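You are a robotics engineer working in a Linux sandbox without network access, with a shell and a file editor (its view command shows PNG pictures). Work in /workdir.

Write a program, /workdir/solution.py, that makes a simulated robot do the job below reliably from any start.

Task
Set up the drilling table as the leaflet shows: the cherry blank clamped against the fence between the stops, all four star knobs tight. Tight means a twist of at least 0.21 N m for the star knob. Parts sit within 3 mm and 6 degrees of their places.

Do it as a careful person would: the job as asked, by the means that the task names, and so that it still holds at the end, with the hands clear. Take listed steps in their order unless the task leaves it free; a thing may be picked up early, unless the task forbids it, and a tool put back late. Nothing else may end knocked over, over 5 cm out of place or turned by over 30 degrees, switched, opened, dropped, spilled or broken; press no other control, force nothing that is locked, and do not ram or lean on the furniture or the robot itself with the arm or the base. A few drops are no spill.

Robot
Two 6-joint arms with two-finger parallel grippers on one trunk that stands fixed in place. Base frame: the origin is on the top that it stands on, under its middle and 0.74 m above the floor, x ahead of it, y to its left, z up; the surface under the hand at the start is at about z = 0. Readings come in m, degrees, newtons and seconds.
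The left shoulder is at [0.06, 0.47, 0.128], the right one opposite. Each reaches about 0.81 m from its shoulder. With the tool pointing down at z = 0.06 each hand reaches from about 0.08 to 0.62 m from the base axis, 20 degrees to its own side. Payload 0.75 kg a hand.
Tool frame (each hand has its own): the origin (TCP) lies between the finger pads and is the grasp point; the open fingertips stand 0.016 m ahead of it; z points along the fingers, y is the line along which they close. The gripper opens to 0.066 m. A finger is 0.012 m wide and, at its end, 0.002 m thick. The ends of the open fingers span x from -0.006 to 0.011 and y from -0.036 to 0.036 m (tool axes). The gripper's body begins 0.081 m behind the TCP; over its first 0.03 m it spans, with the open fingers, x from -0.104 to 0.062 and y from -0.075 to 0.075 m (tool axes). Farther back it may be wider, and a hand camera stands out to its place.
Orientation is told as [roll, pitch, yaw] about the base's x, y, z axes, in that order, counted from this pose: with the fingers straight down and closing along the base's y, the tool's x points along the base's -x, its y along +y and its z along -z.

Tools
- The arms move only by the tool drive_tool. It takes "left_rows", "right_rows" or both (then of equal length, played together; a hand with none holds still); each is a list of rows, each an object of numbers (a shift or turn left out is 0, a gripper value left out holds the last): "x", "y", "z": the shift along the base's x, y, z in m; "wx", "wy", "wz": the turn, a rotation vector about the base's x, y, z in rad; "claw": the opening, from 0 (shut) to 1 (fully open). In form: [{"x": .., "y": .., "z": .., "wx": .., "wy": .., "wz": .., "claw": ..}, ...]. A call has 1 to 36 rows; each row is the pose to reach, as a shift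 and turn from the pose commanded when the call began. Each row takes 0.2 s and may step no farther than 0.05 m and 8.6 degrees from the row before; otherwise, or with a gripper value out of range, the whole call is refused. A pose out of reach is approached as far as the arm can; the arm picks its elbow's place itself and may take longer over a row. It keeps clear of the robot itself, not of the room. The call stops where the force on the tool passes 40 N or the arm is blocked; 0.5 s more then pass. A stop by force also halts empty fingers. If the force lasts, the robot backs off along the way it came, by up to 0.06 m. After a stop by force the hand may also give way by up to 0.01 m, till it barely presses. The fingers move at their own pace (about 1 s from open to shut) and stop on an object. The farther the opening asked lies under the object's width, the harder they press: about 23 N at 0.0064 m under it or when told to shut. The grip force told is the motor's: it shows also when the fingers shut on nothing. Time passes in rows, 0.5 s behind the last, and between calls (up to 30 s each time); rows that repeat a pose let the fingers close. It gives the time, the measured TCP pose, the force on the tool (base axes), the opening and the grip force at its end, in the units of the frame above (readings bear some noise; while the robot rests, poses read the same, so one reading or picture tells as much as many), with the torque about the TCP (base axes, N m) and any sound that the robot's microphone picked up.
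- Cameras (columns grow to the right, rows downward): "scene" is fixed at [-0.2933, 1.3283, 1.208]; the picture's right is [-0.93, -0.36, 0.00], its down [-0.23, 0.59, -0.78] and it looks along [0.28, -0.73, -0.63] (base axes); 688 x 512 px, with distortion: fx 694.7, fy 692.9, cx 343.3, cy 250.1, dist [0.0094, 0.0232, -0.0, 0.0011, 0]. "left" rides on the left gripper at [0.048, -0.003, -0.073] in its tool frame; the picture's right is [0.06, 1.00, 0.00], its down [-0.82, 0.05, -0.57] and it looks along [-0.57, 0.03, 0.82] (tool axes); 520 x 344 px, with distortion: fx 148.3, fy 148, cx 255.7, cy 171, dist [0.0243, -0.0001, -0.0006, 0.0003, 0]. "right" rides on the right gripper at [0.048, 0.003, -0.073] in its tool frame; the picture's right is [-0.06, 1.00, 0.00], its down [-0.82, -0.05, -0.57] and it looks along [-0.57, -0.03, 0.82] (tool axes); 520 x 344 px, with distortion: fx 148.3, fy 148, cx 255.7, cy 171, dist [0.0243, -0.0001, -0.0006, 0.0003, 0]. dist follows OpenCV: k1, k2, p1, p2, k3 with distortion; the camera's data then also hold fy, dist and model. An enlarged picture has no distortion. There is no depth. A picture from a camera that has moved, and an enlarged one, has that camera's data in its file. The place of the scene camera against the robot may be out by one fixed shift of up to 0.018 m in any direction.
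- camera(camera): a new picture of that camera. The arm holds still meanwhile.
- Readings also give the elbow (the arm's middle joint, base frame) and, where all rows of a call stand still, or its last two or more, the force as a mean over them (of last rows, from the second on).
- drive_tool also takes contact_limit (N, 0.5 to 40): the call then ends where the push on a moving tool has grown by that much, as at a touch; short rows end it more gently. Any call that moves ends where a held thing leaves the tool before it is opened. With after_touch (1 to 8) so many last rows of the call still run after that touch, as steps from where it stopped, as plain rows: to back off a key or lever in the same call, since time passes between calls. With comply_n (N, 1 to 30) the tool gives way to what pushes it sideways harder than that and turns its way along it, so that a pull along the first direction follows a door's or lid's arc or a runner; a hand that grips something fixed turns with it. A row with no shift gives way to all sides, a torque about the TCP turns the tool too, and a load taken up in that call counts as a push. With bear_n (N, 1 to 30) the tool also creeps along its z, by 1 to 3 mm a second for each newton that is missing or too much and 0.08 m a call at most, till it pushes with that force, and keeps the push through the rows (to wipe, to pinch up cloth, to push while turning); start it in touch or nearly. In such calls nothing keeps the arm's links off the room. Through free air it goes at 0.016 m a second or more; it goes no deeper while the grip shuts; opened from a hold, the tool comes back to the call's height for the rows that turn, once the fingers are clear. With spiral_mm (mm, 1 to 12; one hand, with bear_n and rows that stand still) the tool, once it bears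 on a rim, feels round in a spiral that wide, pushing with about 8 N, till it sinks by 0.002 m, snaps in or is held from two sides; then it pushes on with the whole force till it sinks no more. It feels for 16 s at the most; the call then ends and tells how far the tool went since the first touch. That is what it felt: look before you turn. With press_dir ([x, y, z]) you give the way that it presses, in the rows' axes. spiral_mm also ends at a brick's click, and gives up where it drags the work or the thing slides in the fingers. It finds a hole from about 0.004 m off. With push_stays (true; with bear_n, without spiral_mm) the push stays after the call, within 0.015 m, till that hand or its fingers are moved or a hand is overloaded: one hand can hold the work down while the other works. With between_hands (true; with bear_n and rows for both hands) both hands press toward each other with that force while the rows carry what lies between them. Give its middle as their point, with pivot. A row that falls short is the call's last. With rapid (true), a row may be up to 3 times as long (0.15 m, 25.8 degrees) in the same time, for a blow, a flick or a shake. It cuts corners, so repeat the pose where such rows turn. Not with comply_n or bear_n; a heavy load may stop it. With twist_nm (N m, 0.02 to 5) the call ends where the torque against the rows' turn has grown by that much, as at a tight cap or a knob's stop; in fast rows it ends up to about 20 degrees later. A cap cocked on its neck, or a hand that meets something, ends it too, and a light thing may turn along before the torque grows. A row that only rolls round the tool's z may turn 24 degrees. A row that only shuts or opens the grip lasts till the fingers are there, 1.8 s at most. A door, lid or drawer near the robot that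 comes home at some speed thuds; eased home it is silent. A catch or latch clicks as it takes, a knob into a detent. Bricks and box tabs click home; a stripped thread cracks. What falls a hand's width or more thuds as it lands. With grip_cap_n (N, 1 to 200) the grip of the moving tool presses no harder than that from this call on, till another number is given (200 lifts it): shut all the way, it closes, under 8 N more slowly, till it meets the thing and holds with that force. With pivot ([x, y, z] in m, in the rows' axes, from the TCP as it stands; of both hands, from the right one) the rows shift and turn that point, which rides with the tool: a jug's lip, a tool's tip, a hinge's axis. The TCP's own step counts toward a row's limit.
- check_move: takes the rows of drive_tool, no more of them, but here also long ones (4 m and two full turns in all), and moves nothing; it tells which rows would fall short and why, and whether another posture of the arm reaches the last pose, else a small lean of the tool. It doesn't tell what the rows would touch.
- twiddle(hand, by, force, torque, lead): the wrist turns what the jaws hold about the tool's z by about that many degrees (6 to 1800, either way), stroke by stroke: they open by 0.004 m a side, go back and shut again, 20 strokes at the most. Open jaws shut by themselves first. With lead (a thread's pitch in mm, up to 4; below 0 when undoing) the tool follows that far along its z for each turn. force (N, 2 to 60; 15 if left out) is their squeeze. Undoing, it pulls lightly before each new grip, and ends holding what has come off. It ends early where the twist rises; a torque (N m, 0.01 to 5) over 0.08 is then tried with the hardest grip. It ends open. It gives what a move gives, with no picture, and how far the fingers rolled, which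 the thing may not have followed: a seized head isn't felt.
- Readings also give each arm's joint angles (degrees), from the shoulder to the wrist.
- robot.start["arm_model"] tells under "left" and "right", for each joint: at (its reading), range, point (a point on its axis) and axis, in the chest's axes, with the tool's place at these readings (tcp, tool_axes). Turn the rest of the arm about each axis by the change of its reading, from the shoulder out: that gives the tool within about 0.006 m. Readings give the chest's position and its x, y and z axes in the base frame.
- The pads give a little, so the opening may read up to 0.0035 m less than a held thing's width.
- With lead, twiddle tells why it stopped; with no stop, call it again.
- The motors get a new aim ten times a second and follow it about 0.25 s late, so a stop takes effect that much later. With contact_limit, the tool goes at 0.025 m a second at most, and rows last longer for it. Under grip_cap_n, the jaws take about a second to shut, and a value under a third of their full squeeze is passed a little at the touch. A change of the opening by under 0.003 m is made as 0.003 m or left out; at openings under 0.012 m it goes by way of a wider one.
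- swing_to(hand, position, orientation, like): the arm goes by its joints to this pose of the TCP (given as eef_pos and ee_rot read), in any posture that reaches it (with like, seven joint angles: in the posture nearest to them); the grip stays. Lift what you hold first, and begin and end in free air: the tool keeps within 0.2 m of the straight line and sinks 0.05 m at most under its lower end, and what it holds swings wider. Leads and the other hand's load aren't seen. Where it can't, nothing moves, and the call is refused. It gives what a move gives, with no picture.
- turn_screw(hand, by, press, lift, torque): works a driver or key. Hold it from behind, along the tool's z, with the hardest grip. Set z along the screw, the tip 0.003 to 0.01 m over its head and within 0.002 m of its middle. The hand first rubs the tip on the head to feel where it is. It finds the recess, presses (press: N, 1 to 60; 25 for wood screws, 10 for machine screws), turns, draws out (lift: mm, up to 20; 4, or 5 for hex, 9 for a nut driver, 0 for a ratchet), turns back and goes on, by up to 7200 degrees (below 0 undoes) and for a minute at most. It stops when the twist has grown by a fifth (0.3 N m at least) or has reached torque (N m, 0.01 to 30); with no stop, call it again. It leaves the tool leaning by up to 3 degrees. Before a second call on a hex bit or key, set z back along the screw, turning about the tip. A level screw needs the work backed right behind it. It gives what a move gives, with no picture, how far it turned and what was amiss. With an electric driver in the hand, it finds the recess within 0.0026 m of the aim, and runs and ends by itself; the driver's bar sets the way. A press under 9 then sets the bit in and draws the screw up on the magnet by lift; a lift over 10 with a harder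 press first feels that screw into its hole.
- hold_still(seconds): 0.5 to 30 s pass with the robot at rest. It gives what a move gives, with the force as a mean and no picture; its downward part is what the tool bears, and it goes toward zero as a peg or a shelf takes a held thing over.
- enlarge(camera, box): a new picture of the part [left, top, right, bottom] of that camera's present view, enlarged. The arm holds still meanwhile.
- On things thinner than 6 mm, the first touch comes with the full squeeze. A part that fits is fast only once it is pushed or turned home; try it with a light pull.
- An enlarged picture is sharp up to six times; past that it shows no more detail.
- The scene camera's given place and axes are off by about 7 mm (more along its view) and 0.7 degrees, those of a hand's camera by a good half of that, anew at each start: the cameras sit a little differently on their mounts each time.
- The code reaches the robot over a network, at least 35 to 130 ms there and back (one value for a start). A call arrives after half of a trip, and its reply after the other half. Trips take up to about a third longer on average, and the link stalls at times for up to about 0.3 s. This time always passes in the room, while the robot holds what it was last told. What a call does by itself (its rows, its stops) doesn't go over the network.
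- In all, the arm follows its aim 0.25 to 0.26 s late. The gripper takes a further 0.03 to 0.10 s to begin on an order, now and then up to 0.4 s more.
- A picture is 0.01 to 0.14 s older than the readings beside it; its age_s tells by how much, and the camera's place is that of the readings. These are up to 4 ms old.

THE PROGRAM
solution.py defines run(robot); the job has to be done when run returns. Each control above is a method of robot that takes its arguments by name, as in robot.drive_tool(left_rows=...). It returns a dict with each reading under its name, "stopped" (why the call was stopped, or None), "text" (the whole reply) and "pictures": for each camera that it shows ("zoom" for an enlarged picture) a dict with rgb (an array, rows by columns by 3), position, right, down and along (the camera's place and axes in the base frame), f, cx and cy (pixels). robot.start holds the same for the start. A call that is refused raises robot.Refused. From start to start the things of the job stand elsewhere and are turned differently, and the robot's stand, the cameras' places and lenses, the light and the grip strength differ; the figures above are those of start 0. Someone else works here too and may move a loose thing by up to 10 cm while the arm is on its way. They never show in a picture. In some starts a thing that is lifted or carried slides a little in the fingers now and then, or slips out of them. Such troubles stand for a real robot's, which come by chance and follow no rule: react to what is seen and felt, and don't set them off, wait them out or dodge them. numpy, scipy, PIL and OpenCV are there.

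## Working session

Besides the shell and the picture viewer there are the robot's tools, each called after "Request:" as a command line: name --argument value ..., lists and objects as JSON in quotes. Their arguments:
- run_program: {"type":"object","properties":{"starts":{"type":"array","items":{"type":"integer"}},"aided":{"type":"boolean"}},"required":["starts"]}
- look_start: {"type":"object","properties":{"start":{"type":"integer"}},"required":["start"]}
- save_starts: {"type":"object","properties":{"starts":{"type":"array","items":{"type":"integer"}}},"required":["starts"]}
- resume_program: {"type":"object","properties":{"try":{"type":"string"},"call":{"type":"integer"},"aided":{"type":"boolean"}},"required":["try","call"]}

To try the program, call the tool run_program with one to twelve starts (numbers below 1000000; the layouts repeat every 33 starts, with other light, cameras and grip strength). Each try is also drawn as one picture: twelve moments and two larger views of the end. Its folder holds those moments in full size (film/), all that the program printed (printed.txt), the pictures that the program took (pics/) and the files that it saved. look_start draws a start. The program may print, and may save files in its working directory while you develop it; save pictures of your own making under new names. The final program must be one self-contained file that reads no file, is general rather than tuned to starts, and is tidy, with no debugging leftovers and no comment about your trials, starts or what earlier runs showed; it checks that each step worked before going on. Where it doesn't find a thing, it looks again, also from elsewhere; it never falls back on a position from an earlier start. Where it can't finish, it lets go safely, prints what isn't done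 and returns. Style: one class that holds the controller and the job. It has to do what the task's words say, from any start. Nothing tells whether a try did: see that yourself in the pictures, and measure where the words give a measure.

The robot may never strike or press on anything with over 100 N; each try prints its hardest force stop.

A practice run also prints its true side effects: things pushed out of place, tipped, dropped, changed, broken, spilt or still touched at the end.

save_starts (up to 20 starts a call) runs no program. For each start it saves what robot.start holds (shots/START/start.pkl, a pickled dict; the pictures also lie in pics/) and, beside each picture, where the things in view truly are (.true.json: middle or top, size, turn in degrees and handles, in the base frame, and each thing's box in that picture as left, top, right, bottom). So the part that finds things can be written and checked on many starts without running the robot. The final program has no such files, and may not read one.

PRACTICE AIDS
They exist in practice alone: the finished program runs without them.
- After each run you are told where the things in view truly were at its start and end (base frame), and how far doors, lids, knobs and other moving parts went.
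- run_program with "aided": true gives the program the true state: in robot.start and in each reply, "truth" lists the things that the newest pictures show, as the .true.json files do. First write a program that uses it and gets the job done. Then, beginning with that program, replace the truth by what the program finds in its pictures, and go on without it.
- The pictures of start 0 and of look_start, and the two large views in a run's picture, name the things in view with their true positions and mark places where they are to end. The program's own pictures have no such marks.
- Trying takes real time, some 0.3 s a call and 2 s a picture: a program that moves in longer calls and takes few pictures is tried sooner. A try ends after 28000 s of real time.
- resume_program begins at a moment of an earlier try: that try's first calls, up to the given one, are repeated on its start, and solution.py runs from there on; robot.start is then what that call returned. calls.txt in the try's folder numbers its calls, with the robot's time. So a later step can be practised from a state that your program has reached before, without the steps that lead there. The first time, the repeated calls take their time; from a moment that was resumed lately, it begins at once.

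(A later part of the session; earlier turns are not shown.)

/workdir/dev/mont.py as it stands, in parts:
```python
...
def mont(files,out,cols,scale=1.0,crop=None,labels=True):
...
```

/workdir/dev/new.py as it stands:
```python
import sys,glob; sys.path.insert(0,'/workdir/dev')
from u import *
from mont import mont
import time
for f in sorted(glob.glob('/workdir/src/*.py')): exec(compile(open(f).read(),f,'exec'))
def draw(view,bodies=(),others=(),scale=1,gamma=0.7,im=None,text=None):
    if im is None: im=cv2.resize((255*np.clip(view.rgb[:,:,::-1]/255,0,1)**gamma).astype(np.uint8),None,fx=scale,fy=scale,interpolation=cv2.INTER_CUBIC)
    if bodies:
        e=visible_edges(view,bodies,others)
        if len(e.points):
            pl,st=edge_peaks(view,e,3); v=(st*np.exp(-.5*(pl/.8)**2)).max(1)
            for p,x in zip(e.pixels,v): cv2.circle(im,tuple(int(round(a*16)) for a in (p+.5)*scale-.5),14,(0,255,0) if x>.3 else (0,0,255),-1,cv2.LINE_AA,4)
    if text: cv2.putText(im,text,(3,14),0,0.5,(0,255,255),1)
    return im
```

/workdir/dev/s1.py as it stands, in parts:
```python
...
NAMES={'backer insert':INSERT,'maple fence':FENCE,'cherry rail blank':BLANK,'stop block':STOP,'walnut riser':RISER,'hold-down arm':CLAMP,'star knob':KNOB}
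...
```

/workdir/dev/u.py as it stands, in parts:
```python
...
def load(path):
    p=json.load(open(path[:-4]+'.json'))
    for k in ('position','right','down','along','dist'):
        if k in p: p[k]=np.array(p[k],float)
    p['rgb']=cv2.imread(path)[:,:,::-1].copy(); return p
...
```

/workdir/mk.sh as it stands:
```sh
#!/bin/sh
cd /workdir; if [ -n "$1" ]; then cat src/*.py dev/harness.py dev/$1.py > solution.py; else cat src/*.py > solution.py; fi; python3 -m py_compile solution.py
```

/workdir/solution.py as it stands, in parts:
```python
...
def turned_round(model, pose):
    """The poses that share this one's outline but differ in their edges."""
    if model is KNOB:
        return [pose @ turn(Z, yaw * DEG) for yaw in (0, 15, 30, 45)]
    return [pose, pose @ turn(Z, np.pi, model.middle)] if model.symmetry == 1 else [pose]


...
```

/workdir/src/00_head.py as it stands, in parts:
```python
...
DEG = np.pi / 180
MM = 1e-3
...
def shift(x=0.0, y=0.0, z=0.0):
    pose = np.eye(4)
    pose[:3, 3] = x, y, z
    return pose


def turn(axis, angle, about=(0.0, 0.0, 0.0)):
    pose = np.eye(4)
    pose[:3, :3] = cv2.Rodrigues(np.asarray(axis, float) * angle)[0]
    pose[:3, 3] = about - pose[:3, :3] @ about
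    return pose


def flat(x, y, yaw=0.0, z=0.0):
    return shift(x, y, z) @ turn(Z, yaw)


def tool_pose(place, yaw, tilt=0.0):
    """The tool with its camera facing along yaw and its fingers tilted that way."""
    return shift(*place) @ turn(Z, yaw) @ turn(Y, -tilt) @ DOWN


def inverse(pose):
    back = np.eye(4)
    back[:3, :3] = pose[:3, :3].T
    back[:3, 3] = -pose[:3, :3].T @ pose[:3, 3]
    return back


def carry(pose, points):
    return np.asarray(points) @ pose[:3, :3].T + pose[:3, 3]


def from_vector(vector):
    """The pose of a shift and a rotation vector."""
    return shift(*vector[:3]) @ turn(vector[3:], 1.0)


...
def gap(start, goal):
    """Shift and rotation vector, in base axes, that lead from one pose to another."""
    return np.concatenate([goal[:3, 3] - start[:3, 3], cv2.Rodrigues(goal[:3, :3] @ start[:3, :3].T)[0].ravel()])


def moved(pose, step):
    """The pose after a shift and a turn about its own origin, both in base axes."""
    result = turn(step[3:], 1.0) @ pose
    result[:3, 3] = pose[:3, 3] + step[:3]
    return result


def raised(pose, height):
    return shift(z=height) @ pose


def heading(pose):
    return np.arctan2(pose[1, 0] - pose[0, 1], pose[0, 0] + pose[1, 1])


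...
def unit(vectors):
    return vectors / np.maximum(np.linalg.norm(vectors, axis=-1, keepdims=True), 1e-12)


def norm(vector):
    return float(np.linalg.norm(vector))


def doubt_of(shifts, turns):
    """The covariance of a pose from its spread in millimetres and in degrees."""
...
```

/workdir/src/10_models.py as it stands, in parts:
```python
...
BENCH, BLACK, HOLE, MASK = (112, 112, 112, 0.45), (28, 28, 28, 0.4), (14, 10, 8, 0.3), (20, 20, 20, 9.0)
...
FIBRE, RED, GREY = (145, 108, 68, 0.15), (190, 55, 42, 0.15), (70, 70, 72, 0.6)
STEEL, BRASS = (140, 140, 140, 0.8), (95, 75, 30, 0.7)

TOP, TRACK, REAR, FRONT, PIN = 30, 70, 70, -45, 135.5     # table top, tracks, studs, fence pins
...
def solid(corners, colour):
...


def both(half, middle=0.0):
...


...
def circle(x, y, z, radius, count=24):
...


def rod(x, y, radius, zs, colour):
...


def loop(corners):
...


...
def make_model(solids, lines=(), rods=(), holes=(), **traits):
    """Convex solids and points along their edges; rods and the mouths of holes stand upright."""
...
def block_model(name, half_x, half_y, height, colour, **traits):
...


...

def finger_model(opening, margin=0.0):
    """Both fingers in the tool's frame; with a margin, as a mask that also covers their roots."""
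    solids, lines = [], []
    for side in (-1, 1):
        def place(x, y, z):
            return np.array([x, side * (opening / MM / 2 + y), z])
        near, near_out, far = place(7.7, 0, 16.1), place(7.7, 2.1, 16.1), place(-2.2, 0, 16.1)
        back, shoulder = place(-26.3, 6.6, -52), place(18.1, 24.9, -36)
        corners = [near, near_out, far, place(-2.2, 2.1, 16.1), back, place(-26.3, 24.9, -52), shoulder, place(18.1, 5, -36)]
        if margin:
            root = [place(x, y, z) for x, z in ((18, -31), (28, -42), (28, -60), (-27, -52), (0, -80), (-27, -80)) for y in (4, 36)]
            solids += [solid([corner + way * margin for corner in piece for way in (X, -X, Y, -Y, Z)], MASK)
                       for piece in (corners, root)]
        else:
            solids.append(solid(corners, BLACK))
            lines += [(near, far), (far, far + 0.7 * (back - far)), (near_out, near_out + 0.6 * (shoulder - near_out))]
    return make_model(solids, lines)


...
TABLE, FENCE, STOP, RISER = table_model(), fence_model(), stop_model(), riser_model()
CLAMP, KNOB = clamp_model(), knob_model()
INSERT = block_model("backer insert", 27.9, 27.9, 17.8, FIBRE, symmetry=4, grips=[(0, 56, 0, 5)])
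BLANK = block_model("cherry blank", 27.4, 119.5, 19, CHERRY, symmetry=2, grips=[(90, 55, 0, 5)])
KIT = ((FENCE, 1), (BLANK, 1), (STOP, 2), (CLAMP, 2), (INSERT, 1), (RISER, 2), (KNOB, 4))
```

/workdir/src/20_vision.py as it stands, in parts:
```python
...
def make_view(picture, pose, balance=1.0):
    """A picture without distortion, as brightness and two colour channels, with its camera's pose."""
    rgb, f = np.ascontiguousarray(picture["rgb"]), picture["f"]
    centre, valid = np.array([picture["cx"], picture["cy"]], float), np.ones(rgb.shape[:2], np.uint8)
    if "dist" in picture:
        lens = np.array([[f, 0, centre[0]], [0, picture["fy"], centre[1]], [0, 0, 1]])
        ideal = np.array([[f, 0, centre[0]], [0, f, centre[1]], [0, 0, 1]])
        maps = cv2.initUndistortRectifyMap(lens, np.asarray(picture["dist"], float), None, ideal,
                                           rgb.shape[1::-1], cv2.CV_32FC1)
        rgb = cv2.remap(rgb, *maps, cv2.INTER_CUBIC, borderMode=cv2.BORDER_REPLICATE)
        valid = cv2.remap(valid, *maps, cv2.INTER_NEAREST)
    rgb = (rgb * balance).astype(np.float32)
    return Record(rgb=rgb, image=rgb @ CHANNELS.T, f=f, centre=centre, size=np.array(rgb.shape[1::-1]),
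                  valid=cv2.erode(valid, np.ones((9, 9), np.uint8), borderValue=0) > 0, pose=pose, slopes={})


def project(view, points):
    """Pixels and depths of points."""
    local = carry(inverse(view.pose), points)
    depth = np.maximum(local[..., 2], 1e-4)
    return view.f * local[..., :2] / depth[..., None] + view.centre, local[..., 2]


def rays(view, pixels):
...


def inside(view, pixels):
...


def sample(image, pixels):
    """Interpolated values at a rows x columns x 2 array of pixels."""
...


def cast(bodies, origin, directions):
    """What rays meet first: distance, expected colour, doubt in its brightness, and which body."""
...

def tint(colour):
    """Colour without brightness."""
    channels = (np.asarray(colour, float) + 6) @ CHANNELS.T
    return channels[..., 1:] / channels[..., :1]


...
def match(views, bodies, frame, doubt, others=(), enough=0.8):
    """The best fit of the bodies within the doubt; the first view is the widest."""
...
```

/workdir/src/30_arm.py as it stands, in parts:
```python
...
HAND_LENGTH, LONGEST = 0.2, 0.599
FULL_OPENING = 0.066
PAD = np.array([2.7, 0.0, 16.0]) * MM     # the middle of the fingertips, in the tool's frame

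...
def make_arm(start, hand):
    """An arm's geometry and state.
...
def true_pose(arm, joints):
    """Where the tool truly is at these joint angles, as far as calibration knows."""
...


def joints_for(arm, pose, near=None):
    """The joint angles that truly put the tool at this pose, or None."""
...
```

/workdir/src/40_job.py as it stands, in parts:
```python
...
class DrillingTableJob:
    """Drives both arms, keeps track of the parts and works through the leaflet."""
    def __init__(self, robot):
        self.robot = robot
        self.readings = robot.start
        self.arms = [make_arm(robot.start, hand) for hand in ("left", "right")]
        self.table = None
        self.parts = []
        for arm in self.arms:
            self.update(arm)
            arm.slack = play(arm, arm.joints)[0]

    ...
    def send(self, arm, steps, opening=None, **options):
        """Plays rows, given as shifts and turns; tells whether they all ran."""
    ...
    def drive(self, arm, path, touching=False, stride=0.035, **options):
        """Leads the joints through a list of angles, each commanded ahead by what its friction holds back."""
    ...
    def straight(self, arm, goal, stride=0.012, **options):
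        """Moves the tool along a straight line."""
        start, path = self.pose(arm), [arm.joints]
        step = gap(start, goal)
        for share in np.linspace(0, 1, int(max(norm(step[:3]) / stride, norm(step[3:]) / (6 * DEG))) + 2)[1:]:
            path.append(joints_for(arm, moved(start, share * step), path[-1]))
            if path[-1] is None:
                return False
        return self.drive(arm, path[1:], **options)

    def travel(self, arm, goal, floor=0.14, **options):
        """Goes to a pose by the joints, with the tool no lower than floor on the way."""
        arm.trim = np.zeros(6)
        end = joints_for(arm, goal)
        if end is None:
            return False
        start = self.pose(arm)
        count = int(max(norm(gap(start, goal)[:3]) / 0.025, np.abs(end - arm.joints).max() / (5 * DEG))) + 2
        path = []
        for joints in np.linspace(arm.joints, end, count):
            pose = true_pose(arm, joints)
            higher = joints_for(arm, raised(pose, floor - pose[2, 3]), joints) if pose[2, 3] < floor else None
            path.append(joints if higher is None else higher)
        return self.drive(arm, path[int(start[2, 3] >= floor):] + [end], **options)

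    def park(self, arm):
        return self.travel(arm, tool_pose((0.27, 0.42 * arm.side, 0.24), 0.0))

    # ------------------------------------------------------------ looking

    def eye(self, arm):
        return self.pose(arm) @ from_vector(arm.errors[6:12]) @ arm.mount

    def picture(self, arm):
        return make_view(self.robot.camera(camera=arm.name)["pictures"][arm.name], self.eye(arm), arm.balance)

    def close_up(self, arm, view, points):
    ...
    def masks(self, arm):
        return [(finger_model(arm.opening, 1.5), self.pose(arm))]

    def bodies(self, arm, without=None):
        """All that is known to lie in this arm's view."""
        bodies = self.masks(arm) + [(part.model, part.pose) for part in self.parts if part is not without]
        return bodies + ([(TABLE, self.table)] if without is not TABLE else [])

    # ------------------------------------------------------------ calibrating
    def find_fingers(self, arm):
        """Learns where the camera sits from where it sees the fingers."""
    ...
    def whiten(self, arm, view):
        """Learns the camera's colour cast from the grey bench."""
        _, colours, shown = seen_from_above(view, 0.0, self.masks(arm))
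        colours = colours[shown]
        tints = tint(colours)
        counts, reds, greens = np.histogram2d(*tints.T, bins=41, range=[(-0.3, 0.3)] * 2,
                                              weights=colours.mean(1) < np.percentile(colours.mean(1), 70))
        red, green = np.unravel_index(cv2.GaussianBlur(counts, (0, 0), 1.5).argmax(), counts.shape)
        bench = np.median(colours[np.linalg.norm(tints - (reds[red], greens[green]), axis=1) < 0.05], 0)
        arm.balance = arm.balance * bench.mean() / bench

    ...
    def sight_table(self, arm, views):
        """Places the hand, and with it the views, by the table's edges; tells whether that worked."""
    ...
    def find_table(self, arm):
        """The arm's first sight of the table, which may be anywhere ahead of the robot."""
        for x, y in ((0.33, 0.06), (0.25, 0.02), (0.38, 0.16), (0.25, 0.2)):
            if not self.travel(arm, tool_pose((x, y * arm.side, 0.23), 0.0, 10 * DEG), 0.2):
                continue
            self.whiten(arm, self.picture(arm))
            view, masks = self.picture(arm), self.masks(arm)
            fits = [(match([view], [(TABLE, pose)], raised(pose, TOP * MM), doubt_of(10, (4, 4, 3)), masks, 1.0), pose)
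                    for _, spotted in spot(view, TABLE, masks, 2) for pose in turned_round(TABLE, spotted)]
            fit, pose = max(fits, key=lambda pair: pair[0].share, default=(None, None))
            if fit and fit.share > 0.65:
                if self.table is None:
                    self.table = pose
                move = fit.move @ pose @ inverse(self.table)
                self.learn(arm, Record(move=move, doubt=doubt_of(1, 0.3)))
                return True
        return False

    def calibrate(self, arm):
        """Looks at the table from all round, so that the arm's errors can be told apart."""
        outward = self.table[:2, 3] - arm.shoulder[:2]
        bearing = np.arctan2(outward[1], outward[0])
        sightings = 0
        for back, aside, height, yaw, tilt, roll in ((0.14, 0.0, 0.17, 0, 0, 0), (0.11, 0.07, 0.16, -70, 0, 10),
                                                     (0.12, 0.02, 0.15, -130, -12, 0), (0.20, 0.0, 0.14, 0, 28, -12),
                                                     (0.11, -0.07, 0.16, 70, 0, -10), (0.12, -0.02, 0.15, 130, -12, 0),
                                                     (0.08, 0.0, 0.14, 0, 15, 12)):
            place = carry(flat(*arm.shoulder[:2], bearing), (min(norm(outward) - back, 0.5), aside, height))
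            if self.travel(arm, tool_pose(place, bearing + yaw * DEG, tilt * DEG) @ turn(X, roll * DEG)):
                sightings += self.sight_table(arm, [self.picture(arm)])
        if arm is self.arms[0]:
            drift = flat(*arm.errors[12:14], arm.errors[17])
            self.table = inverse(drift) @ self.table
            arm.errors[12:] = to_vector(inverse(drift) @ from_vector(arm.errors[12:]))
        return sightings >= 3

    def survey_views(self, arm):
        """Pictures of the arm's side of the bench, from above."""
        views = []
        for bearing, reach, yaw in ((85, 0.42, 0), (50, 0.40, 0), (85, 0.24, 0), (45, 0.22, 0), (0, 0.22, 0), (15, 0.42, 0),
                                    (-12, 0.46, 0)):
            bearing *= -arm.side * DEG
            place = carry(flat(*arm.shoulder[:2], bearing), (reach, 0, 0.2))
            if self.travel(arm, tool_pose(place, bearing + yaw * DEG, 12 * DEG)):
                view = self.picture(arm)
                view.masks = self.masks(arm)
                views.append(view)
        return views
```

```bash
cd /workdir && python3 - <<'E'
import re
p='src/10_models.py'; s=open(p).read()
s=s.replace('''STEEL, BRASS = (140, 140, 140, 0.8), (95, 75, 30, 0.7)
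''','''STEEL, BRASS, PAPER = (140, 140, 140, 0.8), (95, 75, 30, 0.7), (225, 218, 212, 0.3)
''')
s=s.replace('''def finger_model(''','''def leaflet_model():
    profile = [(0, 0), (193, 0), (147, 265)]
    return make_model([solid([(x, y, z) for x, z in profile for y in both(210)], PAPER)],
                      loop([(0, -210, 0), (0, 210, 0), (147, 210, 265), (147, -210, 265)]), name="leaflet")


def stand_model():
    """The robot's mast and the pedestals of its arms."""
    solids = [rod(0, 0, 52, (0, 35), MASK), rod(0, 0, 34, (35, 100), MASK), rod(0, 0, 22, (100, 500), MASK)]
    for y in both(470):
        solids += [rod(60, y, 105, (0, 8), BENCH), rod(60, y, 62, (0, 140), MASK)]
    return make_model(solids)


def finger_model(''')
s=s.replace('''KIT = ((FENCE, 1), (BLANK, 1), (STOP, 2), (CLAMP, 2), (INSERT, 1), (RISER, 2), (KNOB, 4))''',
'''RACK, LEAFLET, STAND = block_model("rack", 70, 28, 11.5, FIBRE, symmetry=2), leaflet_model(), stand_model()
KIT = ((FENCE, 1), (BLANK, 1), (RACK, 1), (STOP, 2), (CLAMP, 2), (INSERT, 1), (RISER, 2), (KNOB, 4))''')
open(p,'w').write(s)
p='src/20_vision.py'; s=open(p).read()
s=s.replace("depth = np.maximum(local[..., 2], 1e-4)","depth = np.maximum(local[..., 2], 5 * MM)")
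s=s.replace('''def tint(colour):''','''def clearance(points, bodies):
    """How far the nearest of these points lies from the bodies, up to 3 cm; below zero inside one."""
    least = 30 * MM
    for model, pose in bodies:
        local = carry(inverse(pose), points)
        if np.linalg.norm(local - model.middle, axis=1).min() < model.radius + least:
            for piece in model.solids:
                least = min(least, (local @ piece.planes[:, :3].T + piece.planes[:, 3]).max(1).min())
    return least


def tint(colour):''')
open(p,'w').write(s)
E
cat > src/25_spot.py <<'E'


# ---------------------------------------------------------------- finding things on the bench

CELL = 2.5 * MM
GROUND = np.stack(np.meshgrid(np.arange(-0.22, 0.8, CELL), np.arange(-0.76, 0.76, CELL), [0.0], indexing="ij"), -1)[:, :, 0]


def hide(view, bodies):
    """Notes how far the view reaches before it meets these bodies."""
    pixels = np.stack(np.meshgrid(*(np.arange(2.0, side, 4) for side in view.size)), -1)
    reach = cast(bodies, view.pose[:3, 3], rays(view, pixels).reshape(-1, 3)).distance.reshape(pixels.shape[:2])
    view.reach = np.minimum(view.reach, reach.clip(0, 9)).astype(np.float32)


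def seen_from_above(view, places):
    """The colours of these places in the view, and how well it shows each of them (0 to 1)."""
    pixels, depth = project(view, places)
    offsets = view.pose[:3, 3] - places
    distance = np.linalg.norm(offsets, axis=2)
    free = sample(cv2.erode(view.reach, None), pixels / 4 - 0.5) > distance - 4 * MM
    steep = offsets[..., 2] / distance
    return sample(view.rgb, pixels), ((depth > 0) & inside(view, pixels) & free & (steep > 0.55)) * steep ** 12


def likeness(model, colours, shown):
    """How much each cell looks like the model's top, from 0 to 1."""
    tints = tint(colours)
    if model is not KNOB:
        own = tint(model.colour[:3])
        return np.exp(-0.5 * np.sum((tints - own) ** 2, -1) / (0.05 + 0.25 * norm(own)) ** 2)
    grey = np.exp(-0.5 * np.sum(tints ** 2, -1) / 0.15 ** 2)
    light = np.clip(colours.mean(2), 1, 255)
    around = cv2.medianBlur(np.where(shown & (grey > 0.7), light, np.median(light[shown])).astype(np.uint8), 41)
    return grey * np.clip(np.log(np.maximum(around, 1) / light) / 0.35, 0, 1)


def footprint(model, yaw):
    """The cells under the model's top, and those of a band around it."""
    reach = int((norm(model.middle[:2]) + model.radius) / CELL) + 8
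    steps = np.arange(-reach, reach + 1) * CELL / MM
    x, y = np.moveaxis(np.stack(np.meshgrid(steps, steps, indexing="ij"), -1) @ turn(Z, yaw)[:2, :2], -1, 0)
    if model is KNOB:
        outside = np.hypot(x, y) - 18
    else:
        outside = np.min([np.max([xs[0] - x, x - xs[1], ys[0] - y, y - ys[1]], 0) for xs, ys in model.patches], 0)
    return [(mask / mask.sum()).astype(np.float32) for mask in (outside < 0, (outside > 4) & (outside < 14))]


def spot(views, model, ground, keep):
    """Where patches of the model's colour and outline lie on the ground, as (score, pose) pairs."""
    like, weight = np.zeros((2, *ground.shape[:2]), np.float32)
    for view in views:
        middle = ((view.pose[:2, 3] - ground[0, 0, :2]) / CELL).astype(int)
        window = tuple(slice(max(cell - 150, 0), cell + 150) for cell in middle)
        colours, shown = seen_from_above(view, ground[window] + model.top * MM * Z)
        if shown.any():
            like[window] += shown * likeness(model, colours, shown > 0)
            weight[window] += shown
    layers = like / np.maximum(weight, 1e-9), (weight > 0).astype(np.float32)
    period = 2 * np.pi / max(model.symmetry, 2)
    yaws = [0.0] if model is KNOB else np.arange(0, period, min(15 * DEG, 12 * MM / model.radius))
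    scores = []
    for yaw in yaws:
        on_top, top_shown, on_band, band_shown = (cv2.filter2D(layer, -1, cells, borderType=cv2.BORDER_CONSTANT)
                                                  for cells in footprint(model, yaw) for layer in layers)
        scores.append((on_top / np.maximum(top_shown, 0.4) - on_band / np.maximum(band_shown, 0.4)) * top_shown.clip(0) ** 0.5)
    scores, best = np.max(scores, 0), np.argmax(scores, 0)
    found = []
    while len(found) < keep and scores.max() > 0.2:
        cell = np.unravel_index(scores.argmax(), scores.shape)
        found.append((float(scores[cell]), shift(*ground[cell]) @ turn(Z, yaws[best[cell]])))
        scores[np.linalg.norm(ground - ground[cell], axis=2) < max(30 * MM, 0.8 * model.radius)] = 0
    return found


def ways_to_lie(model, pose):
    """The poses that share this one's outline but differ in their edges."""
    if model is KNOB:
        return [pose @ turn(Z, yaw * DEG) for yaw in (0, 15, 30, 45)]
    if model is RISER:
        upright = [flat(*carry(pose, model.middle)[:2], heading(pose) + yaw, pose[2, 3]) for yaw in (0, np.pi / 2)]
        return [pose] + [each @ turn(X, tilt * DEG, model.middle) for each in upright for tilt in (0, -20, 20)]
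    return [pose, pose @ turn(Z, np.pi, model.middle)] if model.symmetry == 1 else [pose]


def identify(views, model, pose, doubt, others):
    """The way of lying that fits the views best, as a fit that also holds the pose."""
    fits = []
    for each in ways_to_lie(model, pose):
        fits.append(match(views, [(model, each)], each @ shift(*model.middle), doubt, others))
        fits[-1].pose = fits[-1].move @ each
    return max(fits, key=lambda fit: fit.share)


def best_view(views, model, pose):
    """The view that shows most of a thing, and from nearest by."""
    corners = carry(pose, model.corners[::len(model.corners) // 40 + 1] * (1, 1, 0) + model.top * MM * Z)[None]
    return max(views, key=lambda view: np.mean(seen_from_above(view, corners)[1] ** 0.2))
E
sed -i 's/pose=pose, slopes={})/pose=pose, slopes={},\n                  reach=9.0)/' src/20_vision.py
cat > dev/cov.py <<'E'
exec(open('/workdir/dev/s1.py').read().split("if __name__")[0])
st=pickle.load(open('/workdir/shots/0/start.pkl','rb')); arm=make_arm(st,'right')
def cover(poses):
    Wt=np.zeros(GROUND.shape[:2]); N=np.zeros(GROUND.shape[:2])
    for bearing,reach,h,yaw,tilt in poses:
        b=bearing*DEG; T=tool_pose(carry(flat(*arm.shoulder[:2],b),(reach,0,h)),b+yaw*DEG,tilt*DEG)
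        q=joints_for(arm,T); ok=q is not None and ((q>arm.limits[:,0]+.05)&(q<arm.limits[:,1]-.05)).all()
        print(bearing,reach,ok,None if q is None else np.degrees(q).round())
        if not ok: continue
        v=make_view(st['pictures']['right'],T@arm.mount); hide(v,[(finger_model(0.066,1.5),T),(STAND,np.eye(4))])
        w=seen_from_above(v,GROUND+0.02*Z)[1]; Wt=np.maximum(Wt,w); N+=w>0.77**12
    im=np.dstack([Wt**(1/12*3)*255*(Wt>0),np.minimum(N,3)*85,(Wt==0)*255]).astype(np.uint8)[::-1,::-1].copy()
    px=lambda p:(int((0.76-p[1])/CELL),int((0.8-p[0])/CELL))
    for n in range(33):
        for t in json.load(open(f'/workdir/shots/{n}/pics/000_scene.true.json'))['things']:
            if t['name'] in NAMES: c=t['centre']; cv2.circle(im,px((c[0],-abs(c[1]))),1,(0,0,0),-1)
    return im
A=[(b,0.24,0.2,0,-22) for b in (120,80,40,0)]+[(b,0.36,0.2,0,-15) for b in (0,35,70,105)]+[(b,0.49,0.18,0,-3) for b in (85,55,25)]
B=[(b,0.27,0.21,0,-28) for b in (115,60,5)]+[(b,0.40,0.21,0,-15) for b in (5,40,75,105)]+[(b,0.52,0.18,0,0) for b in (80,50,20)]
mont([cover(A),cover(B)],'/workdir/v/m1.png',2,1.4)
E
python3 dev/cov.py
```

```text
120 0.24 True [120.  -8. 107.   0. 103.  -0.]
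80 0.24 True [ 80.  -8. 107.   0. 103.  -0.]
40 0.24 True [ 40.  -8. 107.   0. 103.  -0.]
0 0.24 True [  0.  -8. 107.   0. 103.  -0.]
0 0.36 True [  0.  10.  83.   0. 101.  -0.]
35 0.36 True [ 35.  10.  83.   0. 101.  -0.]
70 0.36 True [ 70.  10.  83.   0. 101.  -0.]
105 0.36 True [105.  10.  83.   0. 101.  -0.]
85 0.49 True [85. 30. 56.  0. 97. -0.]
55 0.49 True [55. 30. 56.  0. 97. -0.]
25 0.49 True [25. 30. 56.  0. 97. -0.]
115 0.27 True [115.   1.  96.   0. 110.  -0.]
60 0.27 True [ 60.   1.  96.   0. 110.  -0.]
5 0.27 True [  5.   1.  96.   0. 110.  -0.]
5 0.4 True [  5.  19.  70.   0. 107.  -0.]
40 0.4 True [ 40.  19.  70.   0. 107.  -0.]
75 0.4 True [ 75.  19.  70.   0. 107.  -0.]
105 0.4 True [105.  19.  70.   0. 107.  -0.]
80 0.52 True [80. 36. 46.  0. 98. -0.]
50 0.52 True [50. 36. 46.  0. 98. -0.]
20 0.52 True [20. 36. 46.  0. 98. -0.]
```

View /workdir/v/m1.png

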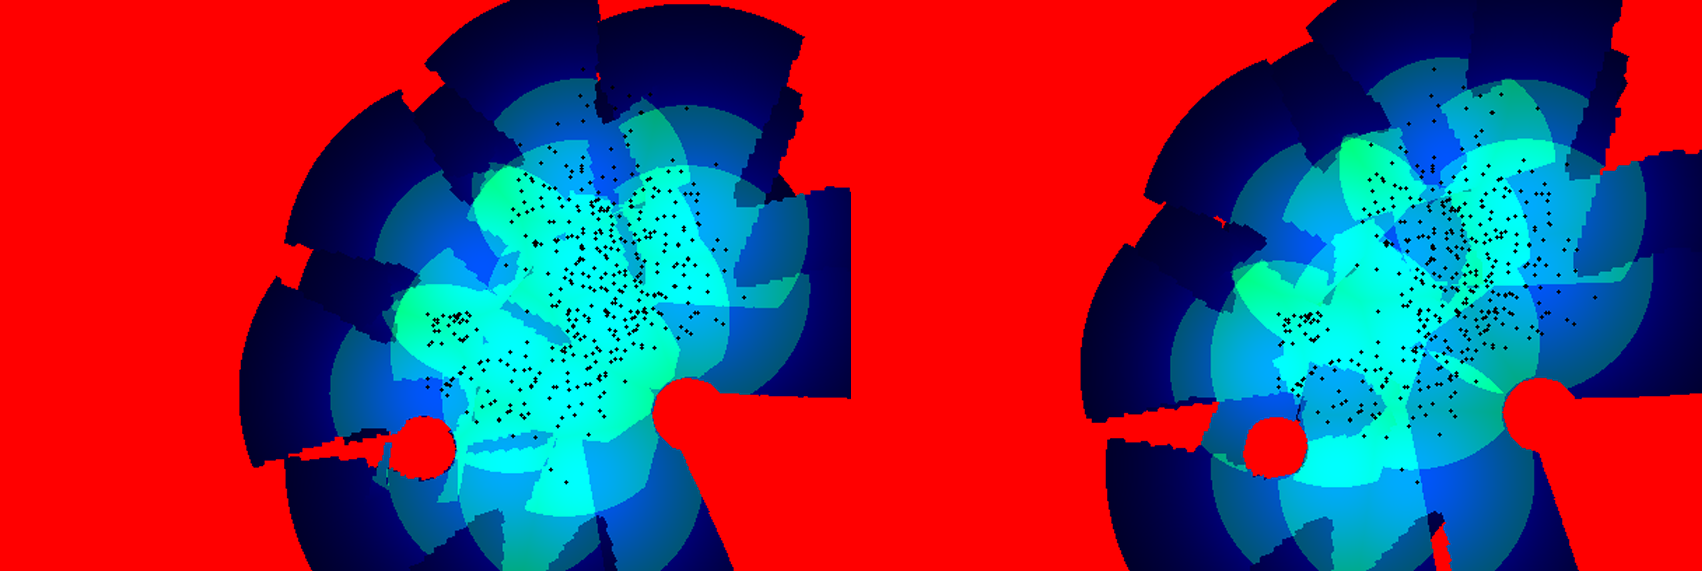

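```bash
cd /workdir && python3 - <<'E'
p='src/40_job.py'; s=open(p).read()
a=s.index('    def travel('); b=s.index('    # ------------------------------------------------------------ looking')
s=s[:a]+'''    def route(self, arm, goal, retreat):
        """Joint angles that lead up, across above all low things, drawn back by retreat, and down to the goal."""
        points = hand_points(arm.opening, arm.grip, arm.held and arm.held.model)
        ends = [joints_for(arm, aloft(arm, pose, points, retreat)) for pose in (self.pose(arm), goal)]
        if ends[0] is None or ends[1] is None:
            return None
        poses = [true_pose(arm, joints) for joints in ends]
        count = int(max(norm(gap(*poses)[:3]) / 0.025, np.abs(ends[1] - ends[0]).max() / (5 * DEG))) + 2
        across = [aloft(arm, true_pose(arm, joints), points) for joints in np.linspace(*ends, count)]
        path = [arm.joints]
        for pose in line(self.pose(arm), poses[0], 0.025) + across[1:] + line(poses[1], goal, 0.025):
            path.append(joints_for(arm, pose, path[-1]))
            if path[-1] is None:
                return None
        tall = [(STAND, np.eye(4))] + self.leaflet
        room = [clearance(carry(true_pose(arm, joints), points), tall) for joints in path]
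        return path[1:] if min(room) > min(20 * MM, room[0] - 3 * MM, room[-1] - 3 * MM) else None

    def travel(self, arm, goal, **options):
        """Goes to a pose through free air, once the other arm is out of the way."""
        if self.busy not in (None, arm):
            self.park(self.busy)
        self.busy = arm
        arm.trim = np.zeros(6)
        for retreat in np.arange(0, 0.25, 0.04):
            path = self.route(arm, goal, retreat)
            if path:
                return self.drive(arm, path, **options)
        return False

    def park(self, arm):
        self.travel(arm, tool_pose((0.27, 0.44 * arm.side, 0.24), 0.0))
        self.busy = None

    def claw(self, arm, opening):
        self.send(arm, [np.zeros(6)], opening)

'''+s[b:]
s=s.replace('''        start, path = self.pose(arm), [arm.joints]
        step = gap(start, goal)
        for share in np.linspace(0, 1, int(max(norm(step[:3]) / stride, norm(step[3:]) / (6 * DEG))) + 2)[1:]:
            path.append(joints_for(arm, moved(start, share * step), path[-1]))
''','''        path = [arm.joints]
        for pose in line(self.pose(arm), goal, stride):
            path.append(joints_for(arm, pose, path[-1]))
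''')
s=s.replace('''        self.parts = []
        for arm''','''        self.leaflet, self.parts = [], []
        self.busy = self.arms[1]
        for arm''')
s=s.replace('''        return make_view(self.robot.camera(camera=arm.name)["pictures"][arm.name], self.eye(arm), arm.balance)
''','''        view = make_view(self.robot.camera(camera=arm.name)["pictures"][arm.name], self.eye(arm), arm.balance)
        view.masks = self.masks(arm)
        hide(view, view.masks)
        return view
''')
s=s.replace('''        return [(finger_model(arm.opening, 1.5), self.pose(arm))]

    def bodies(self, arm, without=None):
        """All that is known to lie in this arm's view."""
        bodies = self.masks(arm) + [(part.model, part.pose) for part in self.parts if part is not without]
        return bodies + ([(TABLE, self.table)] if without is not TABLE else [])
''','''        return [(finger_model(arm.opening, 1.5), self.pose(arm)), (STAND, np.eye(4))]

    def things(self, without=None):
        """All that is known to stand on the bench or to be held."""
        for arm in self.arms:
            if arm.held:
                arm.held.pose = self.pose(arm) @ arm.grip
        bodies = [(part.model, part.pose) for part in self.parts if part is not without]
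        return bodies + self.leaflet + ([] if without is TABLE else [(TABLE, self.table)])

    def bodies(self, arm, without=None):
        return self.masks(arm) + self.things(without)
''')
s=s.replace('''        _, colours, shown = seen_from_above(view, 0.0, self.masks(arm))
        colours = colours[shown]
''','''        colours, shown = seen_from_above(view, GROUND)
        colours = colours[shown > 0]
''')
s=s.replace("tool_pose((x, y * arm.side, 0.23), 0.0, 10 * DEG), 0.2)","tool_pose((x, y * arm.side, 0.23), 0.0, 10 * DEG))")
s=s.replace('''            view, masks = self.picture(arm), self.masks(arm)
            fits = [(match([view], [(TABLE, pose)], raised(pose, TOP * MM), doubt_of(10, (4, 4, 3)), masks, 1.0), pose)
                    for _, spotted in spot(view, TABLE, masks, 2) for pose in turned_round(TABLE, spotted)]''',
'''            view = self.picture(arm)
            fits = [(match([view], [(TABLE, pose)], raised(pose, TOP * MM), doubt_of(10, (4, 4, 3)), view.masks, 1.0), pose)
                    for _, spotted in spot([view], TABLE, GROUND, 2) for pose in ways_to_lie(TABLE, spotted)]''')
s=s[:s.index('    def survey_views')]
s+='''    # ------------------------------------------------------------ finding the parts

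    def find_leaflet(self, view):
        """The leaflet's easel stands somewhere behind the table, where the hands have to keep clear of it."""
        others = view.masks + self.things()
        fits = []
        for y in np.arange(-0.16, 0.17, 0.08):
            pose = self.table @ shift(0.17, y)
            fits.append(match([view], [(LEAFLET, pose)], pose, doubt_of((30, 35, 1), (0.3, 0.3, 8)), others, 1.0))
            fits[-1].pose = fits[-1].move @ pose
        fit = max(fits, key=lambda each: each.share * min(each.count, 80))
        if fit.share > 0.7 and fit.count > 50:
            self.leaflet = [(LEAFLET, fit.pose)]

    def survey_views(self, arm):
        """Pictures of the arm's side of the bench, from above."""
        views = []
        for bearing, reach, tilt in ((5, 0.27, -28), (60, 0.27, -28), (110, 0.27, -28), (78, 0.40, -15), (40, 0.40, -15),
                                     (5, 0.40, -15), (15, 0.51, 0), (48, 0.51, 0), (76, 0.51, 0)):
            bearing *= -arm.side * DEG
            for nearer in (0.0, 0.05, 0.1):
                place = carry(flat(*arm.shoulder[:2], bearing), (reach - nearer, 0, 0.2))
                pose = tool_pose(place, bearing, tilt * DEG + nearer * 3)
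                if clearance(carry(pose, hand_points(FULL_OPENING)), self.leaflet) > 25 * MM:
                    if self.travel(arm, pose, opening=FULL_OPENING):
                        views.append(self.picture(arm))
                    break
        return views

    def take_stock(self, views):
        """Finds anew all parts that are not fitted yet."""
        self.parts = [part for part in self.parts if part.fitted]
        ground = GROUND.copy()
        ground[np.all(np.abs(carry(inverse(self.table), GROUND)[..., :2]) < TABLE.corners.max(0)[:2], -1), 2] = TOP * MM
        for view in views:
            hide(view, self.things())
        for model, number in KIT:
            missing = number - sum(part.model is model for part in self.parts)
            found = []
            for score, pose in spot(views, model, ground, missing + 3) if missing else ():
                view = best_view(views, model, pose)
                fit = identify([view], model, pose, doubt_of((4, 4, 2), (1, 1, 5)), view.masks + self.things())
                if fit.share > 0.45:
                    found.append((score * fit.share, fit.pose))
            for _, pose in sorted(found, key=lambda pair: -pair[0]):
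                if missing and clearance(carry(pose, [model.middle * (1, 1, 0.8)]), self.things()) > 0:
                    self.parts.append(Record(model=model, pose=pose, fitted=model is RACK))
                    missing -= 1
                    for view in views:
                        hide(view, [(model, pose)])

    def survey(self):
        arms = sorted(self.arms, key=lambda arm: arm is not self.busy)
        self.take_stock([view for arm in arms for view in self.survey_views(arm)])
'''
s=s.replace('''                sightings += self.sight_table(arm, [self.picture(arm)])
''','''                view = self.picture(arm)
                sightings += self.sight_table(arm, [view])
                if tilt > 0 and not self.leaflet:
                    self.find_leaflet(view)
''')
s=s.replace('''            self.table = inverse(drift) @ self.table
''','''            self.table = inverse(drift) @ self.table
            self.leaflet = [(model, inverse(drift) @ pose) for model, pose in self.leaflet]
''')
open(p,'w').write(s)

p='src/00_head.py'; s=open(p).read()
s=s.replace('''def raised(''','''def line(start, goal, stride):
    """Poses along the straight way from one pose to another, without the first."""
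    step = gap(start, goal)
    count = int(max(norm(step[:3]) / stride, norm(step[3:]) / (6 * DEG))) + 1
    return [moved(start, share * step) for share in np.linspace(0, 1, count + 1)[1:]]


def raised(''')
open(p,'w').write(s)

p='src/30_arm.py'; s=open(p).read()
s=s.replace('''PAD = np''','''SAFE_HEIGHT = 0.112             # above the highest thing on the table
PAD = np''')
s+='''

def stretch(arm, pose):
    """How far the wrist lies from the shoulder at this pose of the tool."""
    return norm(carry(inverse(from_vector(arm.errors[12:])) @ pose, -HAND_LENGTH * Z) - arm.shoulder)


def hand_points(opening, grip=None, model=None):
    """Points all over the gripper, and over what it holds, in the tool's frame."""
    points = [(x, y, z) for x in np.linspace(-104, 62, 7) for y in np.linspace(-75, 75, 6) for z in (-81, -130)]
    for up in (0, 5, 11, 18, 26, 36, 46, 58, 75):
        for x in np.linspace(-2.2 - 0.355 * up, 7.7 + 0.2 * up, 3 + up // 15):
            for y in (0.1 * up, 2.1 + 0.44 * up):
                points += [(x, side * (opening / MM / 2 + y), 16.1 - up) for side in (-1, 1)]
    points = np.array(points) * MM
    return np.vstack([points, carry(grip, model.points[::12])]) if model else points


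def aloft(arm, pose, points, retreat=0.0):
    """The pose, raised till these points clear all low things, and drawn back into the arm's reach."""
    pose = raised(pose, max(SAFE_HEIGHT - carry(pose, points)[:, 2].min(), 0))
    outward = (carry(pose, -HAND_LENGTH * Z) - arm.shoulder) * (1, 1, 0)
    pose = shift(*-unit(outward) * np.clip(norm(outward) - 0.3, 0, retreat)) @ pose
    while stretch(arm, pose) > LONGEST - 6 * MM:
        pose = shift(*-unit(outward) * 2 * MM) @ pose
    return pose
'''
open(p,'w').write(s)
E
cat > dev/harness.py <<'E'


# ---- development harness
import pickle, time, traceback
class Spy:
    def __init__(s, robot):
        s.robot=robot; s.Refused=robot.Refused; s.start=robot.start; s.log=[('start',{},s.strip(robot.start))]; s.truth=robot.start.get('truth')
    def strip(s,r):
        r=dict(r); r['pictures']={k:{a:b for a,b in v.items() if a!='rgb'} for k,v in r.get('pictures',{}).items()}; return r
    def __getattr__(s,name):
        f=getattr(s.robot,name)
        def g(**k):
            try: r=f(**k)
            except s.Refused as e:
                s.log.append((name,k,{'refused':str(e)})); raise
            s.log.append((name,k,s.strip(r))); return r
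        return g
    def save(s): pickle.dump(s.log,open('log.pkl','wb'))
def run(robot):
    spy=Spy(robot); t=time.process_time()
    try: experiment(spy)
    except Exception: traceback.print_exc()
    finally: spy.save(); print('cpu %.0f calls %d'%(time.process_time()-t,len(spy.log)))
E
cat > dev/x2.py <<'E'
def experiment(robot):
    job=DrillingTableJob(robot); views=[]
    for arm in job.arms:
        ok=job.find_fingers(arm),job.find_table(arm),job.calibrate(arm)
        views+=job.survey_views(arm)
        if not all(ok): print(arm.name,ok)
    job.park(arm)
    pickle.dump(dict(views=[dict(rgb=v.rgb.astype(np.float16),f=v.f,centre=v.centre,valid=v.valid,pose=v.pose,tool=v.masks[0][1],reach=v.reach) for v in views],table=job.table,leaflet=[p for m,p in job.leaflet],errors=[a.errors for a in job.arms]),open('survey.pkl','wb'))
    job.take_stock(views); print(len(views),len(job.leaflet),len(job.parts))
E
./mk.sh x2
```

```text
(no output)
```

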